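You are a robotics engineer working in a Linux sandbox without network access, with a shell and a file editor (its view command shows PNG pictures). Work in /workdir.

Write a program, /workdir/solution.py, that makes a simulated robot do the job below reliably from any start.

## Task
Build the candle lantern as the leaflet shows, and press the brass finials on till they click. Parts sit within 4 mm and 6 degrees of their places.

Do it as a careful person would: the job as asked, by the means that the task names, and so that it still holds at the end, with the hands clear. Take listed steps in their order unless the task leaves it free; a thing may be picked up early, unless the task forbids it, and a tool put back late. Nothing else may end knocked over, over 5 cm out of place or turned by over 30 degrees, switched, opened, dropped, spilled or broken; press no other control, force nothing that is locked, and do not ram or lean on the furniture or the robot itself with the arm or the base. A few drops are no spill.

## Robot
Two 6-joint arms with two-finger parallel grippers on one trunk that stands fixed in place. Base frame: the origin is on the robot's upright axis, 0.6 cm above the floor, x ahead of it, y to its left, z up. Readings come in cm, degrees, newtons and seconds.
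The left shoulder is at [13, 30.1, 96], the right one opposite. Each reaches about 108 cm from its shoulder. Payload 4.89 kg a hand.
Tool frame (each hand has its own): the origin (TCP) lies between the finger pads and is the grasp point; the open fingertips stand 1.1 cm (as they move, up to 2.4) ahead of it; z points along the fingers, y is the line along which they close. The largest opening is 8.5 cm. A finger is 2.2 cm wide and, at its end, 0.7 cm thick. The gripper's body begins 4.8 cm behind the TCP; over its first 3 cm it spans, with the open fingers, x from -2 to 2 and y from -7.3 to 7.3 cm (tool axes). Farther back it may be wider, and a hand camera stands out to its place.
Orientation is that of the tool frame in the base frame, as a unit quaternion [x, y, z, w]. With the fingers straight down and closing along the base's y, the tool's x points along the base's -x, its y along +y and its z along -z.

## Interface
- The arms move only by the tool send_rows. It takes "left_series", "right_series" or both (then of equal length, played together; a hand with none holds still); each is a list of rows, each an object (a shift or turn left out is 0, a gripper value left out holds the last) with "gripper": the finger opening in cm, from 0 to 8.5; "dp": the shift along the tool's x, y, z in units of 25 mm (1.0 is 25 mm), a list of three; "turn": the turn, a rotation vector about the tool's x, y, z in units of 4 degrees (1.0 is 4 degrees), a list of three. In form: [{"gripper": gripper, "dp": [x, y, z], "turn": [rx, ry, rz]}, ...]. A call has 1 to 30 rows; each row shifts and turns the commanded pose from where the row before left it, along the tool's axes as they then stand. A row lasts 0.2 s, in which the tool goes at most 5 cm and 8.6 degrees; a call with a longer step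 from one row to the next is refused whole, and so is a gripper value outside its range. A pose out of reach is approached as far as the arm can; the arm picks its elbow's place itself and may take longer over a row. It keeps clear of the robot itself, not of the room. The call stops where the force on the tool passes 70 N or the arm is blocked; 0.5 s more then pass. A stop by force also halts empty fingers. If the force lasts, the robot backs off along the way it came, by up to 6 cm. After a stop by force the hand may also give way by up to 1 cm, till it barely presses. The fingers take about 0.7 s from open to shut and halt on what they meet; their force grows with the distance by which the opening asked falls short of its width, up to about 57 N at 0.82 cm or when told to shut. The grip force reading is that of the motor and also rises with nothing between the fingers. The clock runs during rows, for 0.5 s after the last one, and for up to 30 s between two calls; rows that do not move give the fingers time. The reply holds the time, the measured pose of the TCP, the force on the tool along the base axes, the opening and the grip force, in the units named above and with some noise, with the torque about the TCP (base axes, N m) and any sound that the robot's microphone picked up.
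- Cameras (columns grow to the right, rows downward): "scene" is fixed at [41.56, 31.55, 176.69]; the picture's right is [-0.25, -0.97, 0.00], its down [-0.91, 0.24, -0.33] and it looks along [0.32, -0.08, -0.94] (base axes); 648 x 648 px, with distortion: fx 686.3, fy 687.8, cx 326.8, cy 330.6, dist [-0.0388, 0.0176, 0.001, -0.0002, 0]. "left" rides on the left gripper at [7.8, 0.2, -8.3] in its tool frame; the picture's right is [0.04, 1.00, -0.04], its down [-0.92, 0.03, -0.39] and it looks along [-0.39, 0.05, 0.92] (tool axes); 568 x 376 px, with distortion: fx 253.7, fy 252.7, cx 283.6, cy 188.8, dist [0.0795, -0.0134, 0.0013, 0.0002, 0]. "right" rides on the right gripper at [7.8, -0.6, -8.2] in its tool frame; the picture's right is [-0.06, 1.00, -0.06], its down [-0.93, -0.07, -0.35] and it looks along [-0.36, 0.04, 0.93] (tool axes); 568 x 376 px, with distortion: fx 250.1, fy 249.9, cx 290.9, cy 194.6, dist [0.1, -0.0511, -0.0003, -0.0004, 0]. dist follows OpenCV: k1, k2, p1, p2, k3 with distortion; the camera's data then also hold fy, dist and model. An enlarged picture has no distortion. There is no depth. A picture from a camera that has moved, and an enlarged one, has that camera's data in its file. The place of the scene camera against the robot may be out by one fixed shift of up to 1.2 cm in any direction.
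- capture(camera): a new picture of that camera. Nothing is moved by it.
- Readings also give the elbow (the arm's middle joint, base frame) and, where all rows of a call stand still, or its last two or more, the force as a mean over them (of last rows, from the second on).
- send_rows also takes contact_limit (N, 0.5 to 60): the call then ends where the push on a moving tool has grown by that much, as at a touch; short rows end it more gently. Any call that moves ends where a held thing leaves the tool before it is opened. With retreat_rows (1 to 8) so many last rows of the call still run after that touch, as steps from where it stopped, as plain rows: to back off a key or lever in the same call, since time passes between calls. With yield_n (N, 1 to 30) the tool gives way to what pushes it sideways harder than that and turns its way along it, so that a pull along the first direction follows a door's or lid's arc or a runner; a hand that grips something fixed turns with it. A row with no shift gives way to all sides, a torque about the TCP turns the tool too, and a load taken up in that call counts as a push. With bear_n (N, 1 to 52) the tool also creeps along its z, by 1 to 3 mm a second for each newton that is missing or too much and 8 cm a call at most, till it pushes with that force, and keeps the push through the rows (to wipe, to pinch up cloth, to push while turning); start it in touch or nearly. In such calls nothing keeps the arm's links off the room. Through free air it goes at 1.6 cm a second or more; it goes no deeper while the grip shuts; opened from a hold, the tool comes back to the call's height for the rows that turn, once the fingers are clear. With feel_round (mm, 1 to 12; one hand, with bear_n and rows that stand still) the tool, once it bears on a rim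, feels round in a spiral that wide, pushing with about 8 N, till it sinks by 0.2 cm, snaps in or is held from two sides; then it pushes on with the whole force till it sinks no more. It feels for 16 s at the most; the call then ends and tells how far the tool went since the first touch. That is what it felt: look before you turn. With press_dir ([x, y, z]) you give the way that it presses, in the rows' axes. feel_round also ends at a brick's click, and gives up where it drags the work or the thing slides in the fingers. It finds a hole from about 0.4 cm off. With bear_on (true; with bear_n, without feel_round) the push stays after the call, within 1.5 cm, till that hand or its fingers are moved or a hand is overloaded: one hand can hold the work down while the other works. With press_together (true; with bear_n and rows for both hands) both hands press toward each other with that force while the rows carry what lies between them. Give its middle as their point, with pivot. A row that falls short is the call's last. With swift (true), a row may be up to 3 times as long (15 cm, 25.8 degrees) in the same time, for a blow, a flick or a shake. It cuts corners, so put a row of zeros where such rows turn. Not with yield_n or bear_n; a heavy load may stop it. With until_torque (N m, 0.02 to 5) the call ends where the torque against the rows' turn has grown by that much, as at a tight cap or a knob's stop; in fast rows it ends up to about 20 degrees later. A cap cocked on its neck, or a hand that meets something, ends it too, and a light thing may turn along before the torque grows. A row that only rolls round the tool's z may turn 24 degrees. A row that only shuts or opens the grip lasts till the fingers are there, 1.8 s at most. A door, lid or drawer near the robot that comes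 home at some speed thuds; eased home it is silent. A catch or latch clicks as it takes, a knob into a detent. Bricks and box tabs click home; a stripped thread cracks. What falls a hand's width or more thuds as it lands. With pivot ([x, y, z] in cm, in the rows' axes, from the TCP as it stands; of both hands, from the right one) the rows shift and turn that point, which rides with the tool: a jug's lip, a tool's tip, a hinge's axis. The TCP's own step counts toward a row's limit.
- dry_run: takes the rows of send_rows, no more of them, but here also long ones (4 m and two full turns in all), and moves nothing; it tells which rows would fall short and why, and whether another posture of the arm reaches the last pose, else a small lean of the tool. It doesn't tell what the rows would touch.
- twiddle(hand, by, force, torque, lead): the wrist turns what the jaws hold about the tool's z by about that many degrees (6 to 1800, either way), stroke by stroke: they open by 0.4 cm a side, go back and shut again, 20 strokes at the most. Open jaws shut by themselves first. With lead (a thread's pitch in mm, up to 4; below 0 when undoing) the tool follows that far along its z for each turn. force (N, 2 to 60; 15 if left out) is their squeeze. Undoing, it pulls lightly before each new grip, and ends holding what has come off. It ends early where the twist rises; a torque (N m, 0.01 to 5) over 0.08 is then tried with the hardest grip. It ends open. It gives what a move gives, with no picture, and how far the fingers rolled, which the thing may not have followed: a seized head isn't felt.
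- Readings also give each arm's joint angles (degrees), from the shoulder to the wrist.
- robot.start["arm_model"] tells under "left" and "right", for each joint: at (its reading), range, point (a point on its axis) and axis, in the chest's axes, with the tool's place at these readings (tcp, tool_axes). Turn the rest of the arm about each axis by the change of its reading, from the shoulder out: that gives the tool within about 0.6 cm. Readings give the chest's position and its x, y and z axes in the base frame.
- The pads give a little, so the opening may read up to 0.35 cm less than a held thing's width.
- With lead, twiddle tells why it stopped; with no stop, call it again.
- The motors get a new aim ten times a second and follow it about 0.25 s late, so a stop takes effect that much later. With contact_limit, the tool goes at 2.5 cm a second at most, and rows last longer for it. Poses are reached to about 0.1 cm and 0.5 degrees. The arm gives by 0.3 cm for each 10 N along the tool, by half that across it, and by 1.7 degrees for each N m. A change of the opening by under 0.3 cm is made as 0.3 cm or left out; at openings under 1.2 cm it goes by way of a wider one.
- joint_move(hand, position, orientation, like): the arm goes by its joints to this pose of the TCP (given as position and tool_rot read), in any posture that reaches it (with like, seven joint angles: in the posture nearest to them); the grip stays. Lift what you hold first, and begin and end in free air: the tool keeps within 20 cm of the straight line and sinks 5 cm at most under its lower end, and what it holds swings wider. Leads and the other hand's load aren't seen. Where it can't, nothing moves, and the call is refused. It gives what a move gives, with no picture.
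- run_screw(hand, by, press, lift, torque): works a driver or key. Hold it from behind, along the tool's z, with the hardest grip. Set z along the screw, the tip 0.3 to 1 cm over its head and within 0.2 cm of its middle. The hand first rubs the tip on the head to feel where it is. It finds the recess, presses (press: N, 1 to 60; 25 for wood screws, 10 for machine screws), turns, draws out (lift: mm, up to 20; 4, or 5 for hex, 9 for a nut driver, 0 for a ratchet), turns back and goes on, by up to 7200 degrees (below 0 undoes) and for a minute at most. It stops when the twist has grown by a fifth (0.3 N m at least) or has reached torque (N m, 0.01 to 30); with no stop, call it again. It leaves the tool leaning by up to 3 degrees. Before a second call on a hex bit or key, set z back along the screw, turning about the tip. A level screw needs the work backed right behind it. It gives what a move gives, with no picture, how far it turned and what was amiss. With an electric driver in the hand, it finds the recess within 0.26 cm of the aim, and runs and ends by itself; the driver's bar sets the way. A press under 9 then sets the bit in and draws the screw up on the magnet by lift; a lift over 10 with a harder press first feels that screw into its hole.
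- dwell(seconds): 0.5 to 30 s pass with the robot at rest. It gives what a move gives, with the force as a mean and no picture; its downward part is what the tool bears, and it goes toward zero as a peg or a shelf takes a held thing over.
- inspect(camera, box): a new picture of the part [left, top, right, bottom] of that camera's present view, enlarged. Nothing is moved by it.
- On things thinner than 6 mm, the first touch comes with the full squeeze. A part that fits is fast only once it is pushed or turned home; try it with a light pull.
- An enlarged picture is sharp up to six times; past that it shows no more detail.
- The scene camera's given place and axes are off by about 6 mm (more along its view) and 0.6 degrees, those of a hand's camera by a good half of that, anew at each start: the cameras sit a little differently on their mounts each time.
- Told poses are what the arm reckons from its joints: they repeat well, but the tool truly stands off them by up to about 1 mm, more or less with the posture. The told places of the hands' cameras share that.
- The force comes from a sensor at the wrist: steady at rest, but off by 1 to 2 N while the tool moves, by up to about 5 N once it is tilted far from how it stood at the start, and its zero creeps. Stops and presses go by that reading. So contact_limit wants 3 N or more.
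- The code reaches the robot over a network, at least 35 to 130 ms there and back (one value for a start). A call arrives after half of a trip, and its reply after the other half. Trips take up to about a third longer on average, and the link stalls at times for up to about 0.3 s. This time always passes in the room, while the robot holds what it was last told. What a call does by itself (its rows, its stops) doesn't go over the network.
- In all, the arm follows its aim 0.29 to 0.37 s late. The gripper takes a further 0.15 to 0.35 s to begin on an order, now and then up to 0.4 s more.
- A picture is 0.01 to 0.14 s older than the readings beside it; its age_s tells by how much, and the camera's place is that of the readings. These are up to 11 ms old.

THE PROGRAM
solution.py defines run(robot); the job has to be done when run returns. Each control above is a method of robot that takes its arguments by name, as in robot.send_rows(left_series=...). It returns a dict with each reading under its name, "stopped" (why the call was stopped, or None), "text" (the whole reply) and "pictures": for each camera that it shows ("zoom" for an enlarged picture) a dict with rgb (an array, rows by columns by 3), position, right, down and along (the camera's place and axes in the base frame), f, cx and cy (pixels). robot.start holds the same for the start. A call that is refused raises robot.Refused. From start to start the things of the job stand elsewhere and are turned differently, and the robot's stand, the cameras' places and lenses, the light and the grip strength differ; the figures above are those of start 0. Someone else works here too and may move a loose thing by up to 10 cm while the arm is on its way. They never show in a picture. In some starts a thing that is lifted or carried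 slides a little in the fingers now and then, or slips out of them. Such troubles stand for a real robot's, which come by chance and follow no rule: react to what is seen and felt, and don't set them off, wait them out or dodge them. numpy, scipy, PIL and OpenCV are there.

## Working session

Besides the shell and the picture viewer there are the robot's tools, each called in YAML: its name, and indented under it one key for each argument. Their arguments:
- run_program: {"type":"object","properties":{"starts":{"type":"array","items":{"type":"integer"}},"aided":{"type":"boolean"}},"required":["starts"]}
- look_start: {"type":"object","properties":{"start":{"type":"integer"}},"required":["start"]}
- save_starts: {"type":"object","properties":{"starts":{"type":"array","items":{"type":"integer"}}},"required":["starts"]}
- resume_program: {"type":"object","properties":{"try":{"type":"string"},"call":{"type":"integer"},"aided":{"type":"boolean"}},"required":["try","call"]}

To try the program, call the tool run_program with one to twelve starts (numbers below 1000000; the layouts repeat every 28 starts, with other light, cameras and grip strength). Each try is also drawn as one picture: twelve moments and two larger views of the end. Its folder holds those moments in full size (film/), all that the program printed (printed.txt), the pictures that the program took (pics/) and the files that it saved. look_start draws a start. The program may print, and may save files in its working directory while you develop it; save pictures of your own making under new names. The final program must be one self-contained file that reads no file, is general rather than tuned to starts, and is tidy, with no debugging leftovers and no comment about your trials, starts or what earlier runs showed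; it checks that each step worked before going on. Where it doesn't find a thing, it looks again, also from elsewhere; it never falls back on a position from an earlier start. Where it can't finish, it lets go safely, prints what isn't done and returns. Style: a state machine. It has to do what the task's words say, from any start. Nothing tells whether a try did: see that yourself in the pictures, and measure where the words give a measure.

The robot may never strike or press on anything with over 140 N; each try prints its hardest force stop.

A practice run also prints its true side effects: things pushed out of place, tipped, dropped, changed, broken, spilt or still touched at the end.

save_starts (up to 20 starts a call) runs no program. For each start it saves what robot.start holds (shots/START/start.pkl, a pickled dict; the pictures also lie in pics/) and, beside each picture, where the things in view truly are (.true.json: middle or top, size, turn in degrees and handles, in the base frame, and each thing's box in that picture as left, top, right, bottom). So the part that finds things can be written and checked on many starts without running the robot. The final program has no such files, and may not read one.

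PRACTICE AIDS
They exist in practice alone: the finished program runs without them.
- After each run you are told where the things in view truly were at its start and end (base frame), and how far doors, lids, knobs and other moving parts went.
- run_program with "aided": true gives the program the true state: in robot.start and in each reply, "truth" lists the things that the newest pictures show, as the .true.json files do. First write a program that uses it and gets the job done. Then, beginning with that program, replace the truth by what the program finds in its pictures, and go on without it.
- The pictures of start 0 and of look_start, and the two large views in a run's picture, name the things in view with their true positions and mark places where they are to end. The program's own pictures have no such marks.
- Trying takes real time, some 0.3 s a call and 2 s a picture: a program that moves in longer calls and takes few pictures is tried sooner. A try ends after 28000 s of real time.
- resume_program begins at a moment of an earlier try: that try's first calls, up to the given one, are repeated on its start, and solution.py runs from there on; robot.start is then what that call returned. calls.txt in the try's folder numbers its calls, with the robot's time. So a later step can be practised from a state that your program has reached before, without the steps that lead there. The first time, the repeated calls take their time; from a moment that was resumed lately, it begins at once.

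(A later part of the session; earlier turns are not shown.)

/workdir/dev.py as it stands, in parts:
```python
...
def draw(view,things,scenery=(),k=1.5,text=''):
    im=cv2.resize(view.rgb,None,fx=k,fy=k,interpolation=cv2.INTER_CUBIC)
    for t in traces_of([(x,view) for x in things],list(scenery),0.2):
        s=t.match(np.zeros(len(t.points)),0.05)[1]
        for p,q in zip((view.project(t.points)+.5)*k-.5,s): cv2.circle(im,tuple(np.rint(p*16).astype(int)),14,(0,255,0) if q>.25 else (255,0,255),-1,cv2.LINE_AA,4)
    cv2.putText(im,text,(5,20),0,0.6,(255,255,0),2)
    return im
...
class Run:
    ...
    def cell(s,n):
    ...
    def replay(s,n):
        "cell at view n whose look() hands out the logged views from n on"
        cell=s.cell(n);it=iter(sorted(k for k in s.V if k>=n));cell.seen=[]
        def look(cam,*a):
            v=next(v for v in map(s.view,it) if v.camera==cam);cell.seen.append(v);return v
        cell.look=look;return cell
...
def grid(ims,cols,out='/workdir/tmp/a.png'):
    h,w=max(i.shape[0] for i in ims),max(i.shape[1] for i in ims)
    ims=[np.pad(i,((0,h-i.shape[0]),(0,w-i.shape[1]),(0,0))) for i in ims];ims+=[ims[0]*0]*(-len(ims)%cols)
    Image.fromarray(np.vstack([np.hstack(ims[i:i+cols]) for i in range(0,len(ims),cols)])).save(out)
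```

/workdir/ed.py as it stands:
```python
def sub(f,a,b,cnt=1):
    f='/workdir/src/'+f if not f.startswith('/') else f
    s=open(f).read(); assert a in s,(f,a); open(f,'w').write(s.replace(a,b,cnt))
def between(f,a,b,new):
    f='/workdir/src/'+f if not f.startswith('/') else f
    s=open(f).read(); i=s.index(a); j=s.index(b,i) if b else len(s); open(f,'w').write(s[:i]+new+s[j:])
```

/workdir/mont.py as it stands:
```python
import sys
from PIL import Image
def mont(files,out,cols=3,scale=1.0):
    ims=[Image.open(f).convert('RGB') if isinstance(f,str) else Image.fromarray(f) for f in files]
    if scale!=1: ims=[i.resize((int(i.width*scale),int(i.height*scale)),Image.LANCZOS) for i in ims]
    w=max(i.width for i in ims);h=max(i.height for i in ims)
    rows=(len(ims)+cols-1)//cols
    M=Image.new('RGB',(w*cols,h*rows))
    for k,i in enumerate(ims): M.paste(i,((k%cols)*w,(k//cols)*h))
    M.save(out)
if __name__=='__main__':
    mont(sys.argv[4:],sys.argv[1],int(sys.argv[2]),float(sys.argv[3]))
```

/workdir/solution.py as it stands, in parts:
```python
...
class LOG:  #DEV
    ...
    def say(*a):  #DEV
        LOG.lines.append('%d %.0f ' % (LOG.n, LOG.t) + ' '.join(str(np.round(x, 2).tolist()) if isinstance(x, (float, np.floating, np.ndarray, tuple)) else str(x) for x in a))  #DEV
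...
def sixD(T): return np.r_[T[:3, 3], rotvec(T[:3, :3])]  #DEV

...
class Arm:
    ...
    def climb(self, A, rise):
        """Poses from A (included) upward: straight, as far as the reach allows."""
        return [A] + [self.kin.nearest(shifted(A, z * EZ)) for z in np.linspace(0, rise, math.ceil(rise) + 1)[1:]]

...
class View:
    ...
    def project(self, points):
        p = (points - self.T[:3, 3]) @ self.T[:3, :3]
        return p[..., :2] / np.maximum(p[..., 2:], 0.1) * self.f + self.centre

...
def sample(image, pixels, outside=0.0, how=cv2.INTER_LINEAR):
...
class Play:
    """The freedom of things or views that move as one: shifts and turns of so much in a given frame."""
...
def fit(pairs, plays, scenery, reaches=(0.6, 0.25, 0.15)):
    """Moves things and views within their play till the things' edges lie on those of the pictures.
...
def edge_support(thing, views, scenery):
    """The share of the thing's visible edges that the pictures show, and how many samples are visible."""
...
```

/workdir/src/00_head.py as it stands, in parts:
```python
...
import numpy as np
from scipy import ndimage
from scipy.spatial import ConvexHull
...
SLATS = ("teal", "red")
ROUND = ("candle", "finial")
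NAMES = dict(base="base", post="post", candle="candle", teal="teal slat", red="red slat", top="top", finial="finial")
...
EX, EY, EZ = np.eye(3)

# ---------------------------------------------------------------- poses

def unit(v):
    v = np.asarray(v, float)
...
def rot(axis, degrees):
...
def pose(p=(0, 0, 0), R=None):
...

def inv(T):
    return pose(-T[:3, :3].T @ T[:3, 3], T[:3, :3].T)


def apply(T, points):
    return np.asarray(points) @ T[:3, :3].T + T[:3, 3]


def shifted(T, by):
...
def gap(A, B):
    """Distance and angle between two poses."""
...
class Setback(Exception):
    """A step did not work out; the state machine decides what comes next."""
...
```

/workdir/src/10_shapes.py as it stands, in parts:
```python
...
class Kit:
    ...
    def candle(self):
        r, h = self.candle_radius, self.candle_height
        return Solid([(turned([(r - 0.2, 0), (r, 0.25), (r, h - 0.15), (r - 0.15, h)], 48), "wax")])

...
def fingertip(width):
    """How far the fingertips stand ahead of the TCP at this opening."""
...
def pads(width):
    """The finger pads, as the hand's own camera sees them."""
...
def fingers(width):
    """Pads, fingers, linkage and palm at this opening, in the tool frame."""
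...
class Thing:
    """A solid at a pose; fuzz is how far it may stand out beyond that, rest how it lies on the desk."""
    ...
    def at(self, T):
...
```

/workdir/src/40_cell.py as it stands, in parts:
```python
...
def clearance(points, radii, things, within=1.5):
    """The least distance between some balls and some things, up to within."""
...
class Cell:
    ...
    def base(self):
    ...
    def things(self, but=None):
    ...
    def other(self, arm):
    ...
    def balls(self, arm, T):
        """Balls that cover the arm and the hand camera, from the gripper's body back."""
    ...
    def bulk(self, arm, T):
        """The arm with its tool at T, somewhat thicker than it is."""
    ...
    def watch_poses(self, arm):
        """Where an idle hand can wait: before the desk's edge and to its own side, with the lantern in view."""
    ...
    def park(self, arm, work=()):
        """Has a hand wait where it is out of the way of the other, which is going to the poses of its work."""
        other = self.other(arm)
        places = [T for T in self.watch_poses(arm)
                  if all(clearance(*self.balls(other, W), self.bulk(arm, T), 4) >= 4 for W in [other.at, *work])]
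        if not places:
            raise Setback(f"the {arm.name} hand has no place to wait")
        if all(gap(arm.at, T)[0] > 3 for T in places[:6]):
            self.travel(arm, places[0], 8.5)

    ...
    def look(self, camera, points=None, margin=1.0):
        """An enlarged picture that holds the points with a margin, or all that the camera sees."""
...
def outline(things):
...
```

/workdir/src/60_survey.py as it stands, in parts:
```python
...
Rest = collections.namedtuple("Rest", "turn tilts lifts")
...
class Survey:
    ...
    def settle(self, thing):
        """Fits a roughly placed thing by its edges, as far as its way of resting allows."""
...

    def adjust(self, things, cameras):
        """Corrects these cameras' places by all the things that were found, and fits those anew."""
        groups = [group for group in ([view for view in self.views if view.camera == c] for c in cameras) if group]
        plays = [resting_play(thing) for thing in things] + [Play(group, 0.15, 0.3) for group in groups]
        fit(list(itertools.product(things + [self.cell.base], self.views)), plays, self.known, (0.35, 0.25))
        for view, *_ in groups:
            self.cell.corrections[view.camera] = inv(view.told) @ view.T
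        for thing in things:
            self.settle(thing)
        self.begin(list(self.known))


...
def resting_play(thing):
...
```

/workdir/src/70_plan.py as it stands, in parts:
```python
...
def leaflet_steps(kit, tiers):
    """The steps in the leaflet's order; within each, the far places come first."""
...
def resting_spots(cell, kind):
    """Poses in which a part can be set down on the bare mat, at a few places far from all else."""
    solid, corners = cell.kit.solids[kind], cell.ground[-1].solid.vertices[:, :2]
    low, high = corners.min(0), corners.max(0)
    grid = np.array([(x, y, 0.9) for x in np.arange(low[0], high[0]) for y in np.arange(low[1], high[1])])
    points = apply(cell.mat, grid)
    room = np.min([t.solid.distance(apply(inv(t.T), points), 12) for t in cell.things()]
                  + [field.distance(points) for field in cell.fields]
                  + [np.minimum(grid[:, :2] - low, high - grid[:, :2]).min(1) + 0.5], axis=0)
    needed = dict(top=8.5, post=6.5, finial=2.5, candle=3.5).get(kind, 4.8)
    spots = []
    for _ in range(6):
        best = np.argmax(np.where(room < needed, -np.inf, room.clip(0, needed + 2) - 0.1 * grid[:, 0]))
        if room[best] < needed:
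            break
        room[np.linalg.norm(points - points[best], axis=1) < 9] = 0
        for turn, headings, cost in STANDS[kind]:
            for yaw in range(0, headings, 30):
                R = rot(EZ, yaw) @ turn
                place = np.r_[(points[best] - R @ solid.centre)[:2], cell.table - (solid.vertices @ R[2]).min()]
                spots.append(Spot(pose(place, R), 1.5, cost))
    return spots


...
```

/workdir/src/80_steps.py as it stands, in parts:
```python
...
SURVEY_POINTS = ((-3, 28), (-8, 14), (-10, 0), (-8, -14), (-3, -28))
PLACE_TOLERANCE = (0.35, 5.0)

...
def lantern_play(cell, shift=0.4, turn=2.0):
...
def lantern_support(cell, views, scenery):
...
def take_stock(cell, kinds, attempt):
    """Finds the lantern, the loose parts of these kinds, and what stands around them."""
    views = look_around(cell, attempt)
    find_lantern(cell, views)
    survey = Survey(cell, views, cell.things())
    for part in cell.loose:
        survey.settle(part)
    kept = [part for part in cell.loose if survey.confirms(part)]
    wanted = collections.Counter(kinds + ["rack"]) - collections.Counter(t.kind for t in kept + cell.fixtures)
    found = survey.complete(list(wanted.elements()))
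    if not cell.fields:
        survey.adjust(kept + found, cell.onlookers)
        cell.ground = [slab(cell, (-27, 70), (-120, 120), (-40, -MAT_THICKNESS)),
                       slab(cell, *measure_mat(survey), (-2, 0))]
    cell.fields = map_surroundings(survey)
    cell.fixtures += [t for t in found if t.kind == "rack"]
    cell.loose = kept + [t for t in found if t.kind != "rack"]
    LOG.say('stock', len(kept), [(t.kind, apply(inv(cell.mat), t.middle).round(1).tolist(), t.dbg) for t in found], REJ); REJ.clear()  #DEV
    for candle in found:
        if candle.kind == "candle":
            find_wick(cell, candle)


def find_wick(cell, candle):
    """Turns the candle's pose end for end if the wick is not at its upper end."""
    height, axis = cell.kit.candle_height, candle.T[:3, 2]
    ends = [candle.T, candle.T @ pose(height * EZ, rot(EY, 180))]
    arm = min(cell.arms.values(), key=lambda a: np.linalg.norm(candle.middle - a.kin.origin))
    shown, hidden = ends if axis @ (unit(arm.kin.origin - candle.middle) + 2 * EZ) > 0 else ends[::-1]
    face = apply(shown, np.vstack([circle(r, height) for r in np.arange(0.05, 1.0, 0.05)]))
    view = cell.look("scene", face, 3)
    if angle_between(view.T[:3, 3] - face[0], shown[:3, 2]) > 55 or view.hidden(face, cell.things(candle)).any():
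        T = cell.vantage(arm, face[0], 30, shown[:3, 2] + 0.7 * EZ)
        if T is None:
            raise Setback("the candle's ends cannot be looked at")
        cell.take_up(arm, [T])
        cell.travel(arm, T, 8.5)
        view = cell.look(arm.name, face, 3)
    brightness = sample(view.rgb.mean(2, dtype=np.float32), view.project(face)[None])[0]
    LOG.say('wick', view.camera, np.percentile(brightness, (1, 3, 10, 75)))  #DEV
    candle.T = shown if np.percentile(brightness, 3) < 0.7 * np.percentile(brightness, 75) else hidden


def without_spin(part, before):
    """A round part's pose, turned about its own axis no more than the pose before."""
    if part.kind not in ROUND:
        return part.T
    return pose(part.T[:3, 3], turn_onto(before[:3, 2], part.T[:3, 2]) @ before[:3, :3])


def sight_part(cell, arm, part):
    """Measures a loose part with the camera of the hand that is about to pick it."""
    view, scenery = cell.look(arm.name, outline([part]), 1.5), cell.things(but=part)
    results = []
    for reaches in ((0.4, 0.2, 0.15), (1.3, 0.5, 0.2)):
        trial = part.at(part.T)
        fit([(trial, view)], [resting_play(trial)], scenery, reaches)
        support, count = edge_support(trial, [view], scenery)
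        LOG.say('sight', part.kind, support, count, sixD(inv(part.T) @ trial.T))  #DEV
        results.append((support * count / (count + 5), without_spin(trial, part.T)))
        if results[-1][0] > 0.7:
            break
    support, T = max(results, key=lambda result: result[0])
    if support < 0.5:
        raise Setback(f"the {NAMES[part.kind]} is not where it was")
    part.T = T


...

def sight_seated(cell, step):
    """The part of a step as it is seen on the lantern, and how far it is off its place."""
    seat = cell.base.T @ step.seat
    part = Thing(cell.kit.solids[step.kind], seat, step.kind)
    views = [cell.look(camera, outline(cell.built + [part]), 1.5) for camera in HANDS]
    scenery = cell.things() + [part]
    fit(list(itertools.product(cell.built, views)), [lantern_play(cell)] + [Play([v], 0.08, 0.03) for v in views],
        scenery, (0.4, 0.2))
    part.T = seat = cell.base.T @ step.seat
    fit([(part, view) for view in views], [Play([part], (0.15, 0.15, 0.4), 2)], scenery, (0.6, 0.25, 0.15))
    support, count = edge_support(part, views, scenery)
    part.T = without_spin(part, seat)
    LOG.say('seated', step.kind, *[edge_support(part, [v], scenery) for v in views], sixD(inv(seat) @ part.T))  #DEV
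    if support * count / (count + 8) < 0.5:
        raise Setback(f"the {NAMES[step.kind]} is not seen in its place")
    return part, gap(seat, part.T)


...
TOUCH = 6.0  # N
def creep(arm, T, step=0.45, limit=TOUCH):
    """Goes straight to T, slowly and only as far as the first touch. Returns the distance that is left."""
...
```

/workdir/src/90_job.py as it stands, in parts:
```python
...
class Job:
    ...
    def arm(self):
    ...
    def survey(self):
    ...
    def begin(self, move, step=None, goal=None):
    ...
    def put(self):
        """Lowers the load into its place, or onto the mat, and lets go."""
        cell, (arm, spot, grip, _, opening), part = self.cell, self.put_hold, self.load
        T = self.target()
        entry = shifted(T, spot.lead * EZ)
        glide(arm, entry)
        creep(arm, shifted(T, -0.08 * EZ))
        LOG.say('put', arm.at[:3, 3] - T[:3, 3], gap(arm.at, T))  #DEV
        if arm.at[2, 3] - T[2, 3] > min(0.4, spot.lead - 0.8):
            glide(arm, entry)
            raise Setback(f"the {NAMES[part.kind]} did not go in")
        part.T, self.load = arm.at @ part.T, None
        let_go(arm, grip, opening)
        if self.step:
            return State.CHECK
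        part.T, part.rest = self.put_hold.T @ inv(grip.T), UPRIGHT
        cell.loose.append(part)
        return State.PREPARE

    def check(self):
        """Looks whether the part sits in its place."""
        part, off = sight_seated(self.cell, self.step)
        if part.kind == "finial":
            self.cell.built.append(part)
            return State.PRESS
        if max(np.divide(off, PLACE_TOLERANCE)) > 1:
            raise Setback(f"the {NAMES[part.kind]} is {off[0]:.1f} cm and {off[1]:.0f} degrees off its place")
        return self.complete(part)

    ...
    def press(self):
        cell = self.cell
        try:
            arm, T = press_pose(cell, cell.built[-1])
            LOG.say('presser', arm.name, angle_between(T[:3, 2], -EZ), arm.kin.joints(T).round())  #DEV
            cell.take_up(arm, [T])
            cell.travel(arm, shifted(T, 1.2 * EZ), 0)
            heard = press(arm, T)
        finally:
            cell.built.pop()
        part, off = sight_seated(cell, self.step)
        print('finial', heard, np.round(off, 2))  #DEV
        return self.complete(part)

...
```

```bash
cd /workdir && python3 - <<'EOF'
exec(open('ed.py').read())
between('00_head.py','def inv(T)','def apply','')
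sub('00_head.py','from scipy import ndimage','from numpy.linalg import inv\nfrom scipy import ndimage')
sub('10_shapes.py','[(r - 0.2, 0), (r, 0.25), (r, h - 0.15), (r - 0.15, h)]','[(r - 0.13, 0), (r, 0.2), (r, h - 0.15), (r - 0.1, h)]')
f='60_survey.py'
between(f,'    def adjust(','\n\nREJ','''    def adjust(self, things, cameras):
        """Brings the views of these cameras into line with all the things that were found, and fits those anew."""
        groups = [group for group in ([view for view in self.views if view.camera == c] for c in cameras) if group]
        plays = [resting_play(thing) for thing in things] + [Play(group, 0.15, 0.3) for group in groups]
        fit(list(itertools.product(things + [self.cell.base], self.views)), plays, self.known, (0.35, 0.25))
        for thing in things:
            self.settle(thing)
        self.begin(list(self.known))
''')
f='40_cell.py'
sub(f,'''        places = [T for T in self.watch_poses(arm)
                  if all(clearance(*self.balls(other, W), self.bulk(arm, T), 4) >= 4 for W in [other.at, *work])]
''','''        swept = [self.balls(other, T) for W in [other.at, *work]
                 for T in other.climb(W, max(self.table + 30 - W[2, 3], 0))[::4]]
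        centres, radii = (np.concatenate(part) for part in zip(*swept))
        places = [T for T in self.watch_poses(arm) if clearance(centres, radii, self.bulk(arm, T), 3) >= 3]
''')
f='80_steps.py'
sub(f,'''        survey.adjust(kept + found, cell.onlookers)
''','''        survey.adjust(kept + found, cell.onlookers)
        cell.corrections["scene"] = inv(views[-1].told) @ views[-1].T
''')
between(f,'    brightness = sample(','\n\ndef without_spin','''    grey = cv2.GaussianBlur(view.rgb.mean(2, dtype=np.float32), (0, 0), 1)
    specks = 1 - grey / (cv2.morphologyEx(grey, cv2.MORPH_CLOSE, np.ones((15, 15))) + 1)
    LOG.say('wick', view.camera, np.percentile(sample(specks, view.project(face)[None]), (50, 90, 99, 100)))  #DEV
    candle.T = shown if sample(specks, view.project(face)[None]).max() > 0.09 else hidden
''')
between(f,'def sight_part(','def sight_seated','''def refit(part, play, views, scenery, searches):
    """Fits a part where it is expected; wider searches follow while the fit is not good. Returns its support."""
    expected, best, pose_of_best = part.T, -1.0, None
    for reaches in searches:
        part.T = expected
        fit([(part, view) for view in views], [play()], scenery, reaches)
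        support, count = edge_support(part, views, scenery)
        support *= count / (count + 6)
        LOG.say('  refit', part.kind, reaches[0], *[edge_support(part, [v], scenery) for v in views], sixD(inv(expected) @ without_spin(part, expected)))  #DEV
        if support > best + 0.04:
            best, pose_of_best = support, without_spin(part, expected)
        if best > 0.78:
            break
    part.T = pose_of_best
    return best


def sight_part(cell, arm, part):
    """Measures a loose part with the camera of the hand that is about to pick it."""
    view = cell.look(arm.name, outline([part]), 1.5)
    if refit(part, lambda: resting_play(part), [view], cell.things(), SEARCHES[:3]) < 0.5:
        raise Setback(f"the {NAMES[part.kind]} is not where it was")


def sight_lantern(cell, arm, extra, lantern):
    """Views from both hands of the lantern (if given) and one more thing; all is placed as this hand sees it."""
    marks = Thing(pads(round(arm.width, 2)), arm.at)
    views = [cell.look(hand.name, outline([extra, marks] + lantern), 1.5) for hand in (arm, cell.other(arm))]
    for view in views:
        view.screens = [Thing(t.solid, t.T, fuzz=-0.03) for t in view.screens]
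    plays = [Play(views[1:], 0.2, 0.03)] + ([lantern_play(cell)] if lantern else [])
    scenery = cell.things() + [extra]
    for reaches in SEARCHES[1:]:
        fit(list(itertools.product(lantern or [marks], views)), plays, scenery, reaches)
        LOG.say('  lantern', *[float(lantern_support(cell, [v], scenery)) for v in views], 'pads', *[edge_support(marks, [v], scenery) for v in views], *[(p.used * p.sigma)[[0, 1, 2, 5]] * (1, 1, 1, 57) for p in plays])  #DEV
        if not lantern or lantern_support(cell, views, scenery) > 0.6:
            return views
    raise Setback("the lantern is not where it was")


def sight_load(cell, arm, load, at_lantern):
    """Measures how a part sits in the fingers."""
    held = load.at(arm.at @ load.T)
    views = sight_lantern(cell, arm, held, cell.built if at_lantern else [])
    contact = arm.at @ pose((fingertip(arm.width) - 0.7) * EZ)
    turn = (3 if load.kind in ROUND + ("top",) else 0.7, 6, 1.5)
    if refit(held, lambda: Play([held], (0.4, 0.08, 0.4), turn, contact), views, cell.things(), SEARCHES) < 0.5:
        raise Setback(f"the {NAMES[load.kind]} is not seen in the fingers")
    load.T = inv(arm.at) @ held.T


''')
between(f,'def sight_seated','\n\n# -------','''def sight_seated(cell, arm, step):
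    """The part of a step as it is seen on the lantern, and how far it is off its place."""
    part = Thing(cell.kit.solids[step.kind], cell.base.T @ step.seat, step.kind, rest=ANYHOW)
    views = sight_lantern(cell, arm, part, cell.built)
    part.T = seat = cell.base.T @ step.seat
    if refit(part, lambda: Play([part], (0.12, 0.12, 0.6), 2), views, cell.things(), SEARCHES[:3]) < 0.5:
        raise Setback(f"the {NAMES[step.kind]} is not seen in its place")
    return part, gap(seat, part.T)
''')
sub(f,'PLACE_TOLERANCE =','SEARCHES = ((0.25, 0.15), (0.5, 0.25, 0.15), (1.2, 0.5, 0.2), (2.5, 1.2, 0.5, 0.2))\nANYHOW = Rest(0, (0, 10), (0, 16))\nPLACE_TOLERANCE =')
f='90_job.py'
sub(f,'sight_seated(self.cell, self.step)','sight_seated(self.cell, self.arm, self.step)')
sub(f,'sight_seated(cell, self.step)','sight_seated(cell, arm, self.step)')
sub(f,'''        creep(arm, shifted(T, -0.08 * EZ))
''','''        if creep(arm, shifted(T, -0.05 * EZ)) > 0.4 and self.step:
            creep(arm, shifted(T, -0.05 * EZ), 0.3, 2.5 * TOUCH)
''')
sub(f,'min(0.4, spot.lead - 0.8)','0.55')
sub('70_plan.py','finial=2.5, candle=3.5)','finial=2.5)')
EOF
cat src/*.py > solution.py; python3 -c "import solution"; cat > tmp/lg.sh <<'EOF'
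# usage: lg.sh start [from to] [grep -v pattern]
d=$(ls -d /workdir/runs/*_start$1 | tail -1)
awk -v a=${2:-0} -v b=${3:-99999} '$1>=a && $1<=b' $d/log.txt | grep -Ev "${4:-cpu}" | sed 's/, /,/g; s/\.0\([],]\)/\1/g; s/contact_limit/cl/; s/  */ /g' | cut -c1-220
EOF
```

```text
(no output)
```

run_program:
  starts: [0]

```text
start 0: the program ran to its end; ended at 594 s after 328 calls; force stops 0; side effects: none; picture: runs/012_start0/film.png
truly, at the start (base frame, cm): grooved post middle [89.4, 44.8, 83.0], turned 87.0 degrees; grooved post middle [89.1, 39.1, 83.0], turned 87.0 degrees; grooved post middle [83.2, 45.1, 83.0], turned 88.0 degrees; grooved post middle [82.9, 39.4, 83.0], turned 174.0 degrees; teal slat middle [72.0, 42.4, 78.6], turned -94.0 degrees; teal slat middle [82.5, -10.1, 78.6], turned 87.0 degrees; teal slat middle [72.8, -11.6, 78.6], turned 87.0 degrees; teal slat middle [88.9, -11.9, 78.6], turned -93.0 degrees; red slat middle [76.9, 42.6, 78.6], turned -93.0 degrees; red slat middle [79.2, -11.4, 78.6], turned 87.0 degrees; red slat middle [76.0, -11.2, 78.6], turned 87.0 degrees; red slat middle [85.7, -11.7, 78.6], turned -93.0 degrees; pillar candle middle [90.4, 30.5, 80.2], turned 78.0 degrees; lantern top middle [72.8, 3.4, 80.9], turned 58.0 degrees; brass finial middle [82.7, 32.3, 77.5], turned 129.0 degrees; brass finial middle [69.6, 21.5, 77.5], turned 83.0 degrees
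truly, at the end (base frame, cm): grooved post middle [79.1, 12.0, 83.2], turned 86.0 degrees; grooved post middle [89.4, 21.3, 83.2], turned 87.0 degrees; grooved post middle [88.9, 11.4, 83.2], turned 87.0 degrees; grooved post middle [79.6, 21.8, 83.2], turned 177.0 degrees; teal slat middle [83.9, 11.7, 80.9], turned 177.0 degrees; teal slat middle [84.6, 21.6, 80.9], turned 177.0 degrees; teal slat middle [89.2, 16.4, 80.9], turned 87.0 degrees; teal slat middle [79.3, 16.9, 80.9], turned -93.0 degrees; red slat middle [84.0, 11.7, 85.2], turned 177.0 degrees; red slat middle [84.6, 21.5, 85.2], turned 177.0 degrees; red slat middle [89.2, 16.3, 85.2], turned 86.0 degrees; red slat middle [79.4, 16.9, 85.2], turned -93.0 degrees; pillar candle middle [84.3, 16.6, 82.5], turned 79.0 degrees; lantern top middle [84.2, 16.6, 90.9], turned -93.0 degrees; brass finial middle [82.8, 32.3, 77.5], turned 42.0 degrees; brass finial middle [89.5, 21.3, 89.6], turned 106.0 degrees
tiers [ 0.044 -0.085]
press: the left arm fell short by 2.1 cm and 1 degrees
  at call 284
put: the finial did not go in
  at call 313
put: the finial did not go in
  at call 320
put: the finial did not go in
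  at call 327
left ['finial', 'finial', 'finial', 'finial'] time 594.0 calls 328 cpu 70
```

```bash
cd /workdir && bash tmp/lg.sh 0 255 286; bash tmp/lg.sh 0 | grep -E "wick| put " | awk '{printf "%s %s %s | ",$3,$4,$5}'
```

```text
256 468 lantern 0.77 0.89 pads [0.99,161] [0.73,185] [0.03,0.04,-0.19,-0.01] [0.01,-0.01,0.03,0.07]
256 468 refit top 0.25 [0.82,300] [0.84,300] [-0.01,0.01,0.01,0.02,-0.07,-0.12]
256 468 move left finial [48.19,1.8] [40,1.8] [22,50,80,111,135,-65] [-6,46,72,135,53,-64] [-1.53,0,2.65,0,140,0]
257 471 > right 3 [55.62,-19.19,112.85] w 8.53 F [-0.6,-1,-1.3] 
258 476 > left 20 [69.37,18.31,80.74] w 3.76 F [1.3,-2.1,-1.4] 
259 476 refit finial 0.25 [1,71] [0.13,-0,0.07,-0.05,0.71,0]
260 477 > left 1 [69.48,18.29,80.77] w 3.76 F [1.3,-2.2,-1.5] 
261 479 > left 6 {'cl': 6.0} [69.62,20.02,79.19] w 3.76 F [1.3,-1.9,-1.7] 
262 480 > left 1 [69.62,20.01,79.2] w 1.95 F [1.1,-2.1,-1.6] 
263 482 > left 3 [69.63,20.03,80.83] w 1.95 F [1.2,-2.2,-2.8] 
264 488 > left 27 [88.72,22.67,94.68] w 1.95 F [-1,1,1.4] 
266 488 lantern 0.84 0.88 pads [0.79,152] [0.75,154] [0.07,-0.01,-0.16,-0.01] [-0.04,0.04,-0.04,-0.04]
266 488 refit finial 0.25 [0.63,70] [0.6,45] [0.13,-0.03,-0.07,0.08,-1.29,-0]
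266 488 refit finial 0.5 [0.93,67] [0.97,39] [0.11,-0.02,-0.29,-0.95,-3.19,-0]
267 490 > left 2 [88.62,22.57,93.02] w 1.95 F [-1.3,0.8,0.9] 
268 492 > left 3 {'cl': 6.0} [88.62,22.58,91.77] w 1.95 F [-1.7,0.8,1.4] 
268 492 put [-0.01,-0.05,-0.03] [0.06,0.29]
269 493 > left 1 [88.62,22.58,91.77] w 3.72 F [-1.4,0.5,1.4] 
270 495 > left 3 [87.9,23.83,93.69] w 3.72 F [-1.2,1,1] 
272 495 lantern 0.88 0.89 pads [0.98,198] [0.77,171] [0.05,-0.05,-0.16,0.01] [-0.01,-0.03,-0.03,-0]
272 495 refit finial 0.25 [0.96,71] [1,38] [0.02,0,0.19,0.31,-0.37,-0]
272 495 presser left 0.0 [5,57,35,92,90,-9]
273 500 > left 15 [89.34,21.27,94.57] w 0.0 F [0,0.2,0.5] 
274 501 > left 2 [89.35,21.27,94.57] w 0.0 F [-0.1,0.3,0.7] 
275 503 > left 8 {'cl': 6.0} [89.34,21.26,93.35] w 0.0 F [-0.2,0.1,1.7] {'stopped': "stopped in row 8 (left hand): TOUCH; the commanded pose now lies on the row's line,as far along 
276 505 > left 4 [89.34,21.25,93.33] w 0.0 F [-0.2,0.2,5.8] 
276 505 press [-0.07,-0.13,5.14] [-0.02,-0.03,-0.04] 
277 506 > left 4 [89.36,21.24,93.32] w 0.0 F [-0.4,0.3,9.3] 
277 506 press [-0.34,-0.02,8.64] [0,-0.04,-0.05] 
278 508 > left 4 [89.38,21.23,93.31] w 0.0 F [-1,0.4,12.6] 
278 508 press [-0.84,0.16,11.95] [0.02,-0.05,-0.06] 
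279 510 > left 4 [89.39,21.24,93.26] w 0.0 F [-1.3,0.7,15.5] {'heard': 'snap'}
279 510 press [-1.21,0.46,14.83] [0.03,-0.04,-0.11] 
280 511 > left 4 [89.36,21.26,93.25] w 0.0 F [-0.7,0.6,18.6] 
280 511 press [-0.59,0.33,17.89] [0,-0.02,-0.12] 
281 513 > left 4 [89.4,21.25,93.25] w 0.0 F [-1.9,0.6,22.2] 
281 513 press [-1.75,0.36,21.54] [0.04,-0.03,-0.12] 
282 515 > left 4 [89.42,21.25,93.25] w 0.0 F [-2.1,0.7,27] 
282 515 press [-2.02,0.42,26.3] [0.06,-0.03,-0.12] 
283 516 > left 4 [89.39,21.26,93.24] w 0.0 F [-1.7,0.6,30.5] 
283 516 press [-1.55,0.33,29.82] [0.03,-0.02,-0.13] 
284 518 > left 4 [89.4,21.26,93.24] w 0.0 F [-1.8,0.6,33.9] 
284 518 SETBACK the left arm fell short by 2.1 cm and 1 degrees
285 522 > left 19 [80.43,58.64,96.33] w 8.53 F [-1.3,0.9,2.1] 
wick scene [0.01,0.11,0.23,0.25] | put [-0.03,0.01,0.05] [0.05,0.31] | put [0.02,-0.01,0] [0.03,0.38] | put [-0.04,0,0.02] [0.04,0.26] | put [-0.02,-0.02,0.03] [0.04,0.12] | put [0.03,0.03,0.11] [0.12,0.27] | put [0.07,0.06,-0.09] [0.13,0.11] | put [0.01,0.11,-0.08] [0.14,0.18] | put [-0.07,0.06,0.02] [0.1,0.2] | put [0.05,-0.01,-0.04] [0.06,0.26] | put [-0.01,-0.04,0.13] [0.13,0.18] | put [0.01,0.08,0.06] [0.11,0.24] | put [-0.05,0.02,0.05] [0.07,0.48] | put [0.04,-0.04,0.08] [0.1,0.23] | put [-0.01,-0.02,0.03] [0.04,0.23] | put [-0.01,-0.05,-0.03] [0.06,0.29] | put [-0.01,0.06,2.18] [2.18,0.14] | put [0.07,-0,2.18] [2.18,0.12] | put [0.04,0.07,2.14] [2.15,0.64] | 
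```

View /workdir/runs/012_start0/film.png

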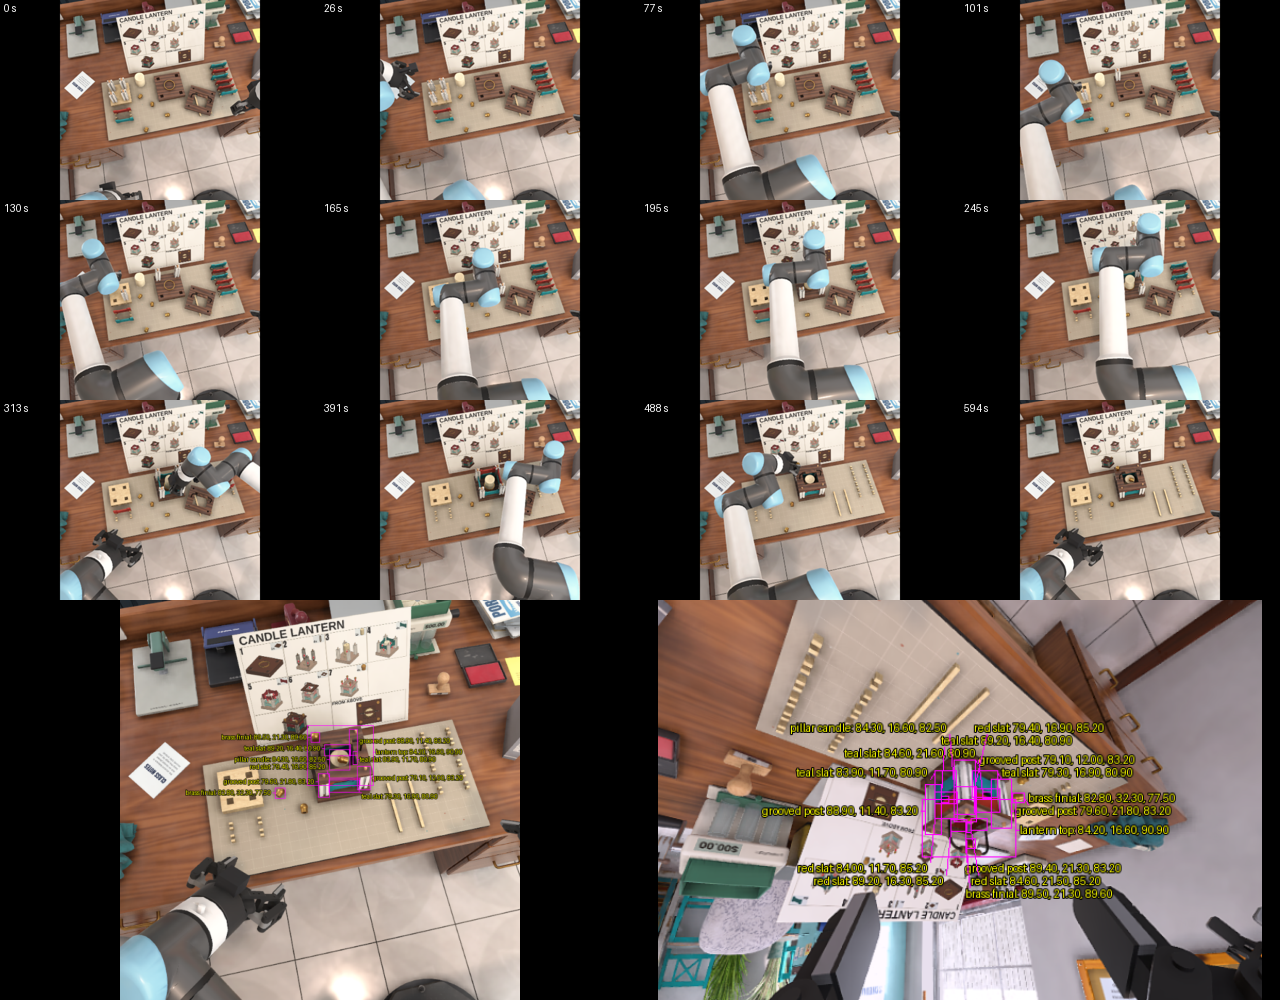

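```bash
cd /workdir && bash tmp/lg.sh 0 300 313 | grep -E "refit|move"; cat > tmp/t.py <<'EOF'
from dev import *
R=Run(0);ims=[]
def crop(v,th,sc,k=3):
    im=draw(v,[th],sc,k=k);c=(v.project(th.middle)*k).astype(int)
    im=np.pad(im,((400,400),(400,400),(0,0)));return im[c[1]+200:c[1]+600,c[0]+200:c[0]+600]
for n in [k for k in R.V if k in (259,) or 302<k<308]:
    cell=R.replay(n);arm=cell.arms[R.V[n][1]];p=min(cell.loose,key=lambda t:gap(t.T,arm.at)[0]);sight_part(cell,arm,p);ims.append(crop(cell.seen[0],p,[],1.5))
cell=R.replay(265);arm=cell.arms['left'];G=pose((-1.53,0,2.65),rot(EY,140));load=Thing(cell.kit.solids['finial'],inv(G),'finial');sight_load(cell,arm,load,True)
for v in cell.seen: ims.append(crop(v,load.at(arm.at@load.T),[],5))
cell=R.replay(271);arm=cell.arms['left'];p,_=sight_seated(cell,arm,leaflet_steps(cell.kit,SLATS)[14])
for v in cell.seen: ims.append(crop(v,p,[],5))
grid(ims,3)
EOF
./py tmp/t.py
```

```text
301 552 refit finial 0.25 [0.99,63] [-0.08,0.03,0.09,-0.03,1.2,-0]
309 566 refit finial 0.25 [0.95,56] [0.95,35] [-0.08,0.08,-0.05,0.36,-0.14,-0]
```

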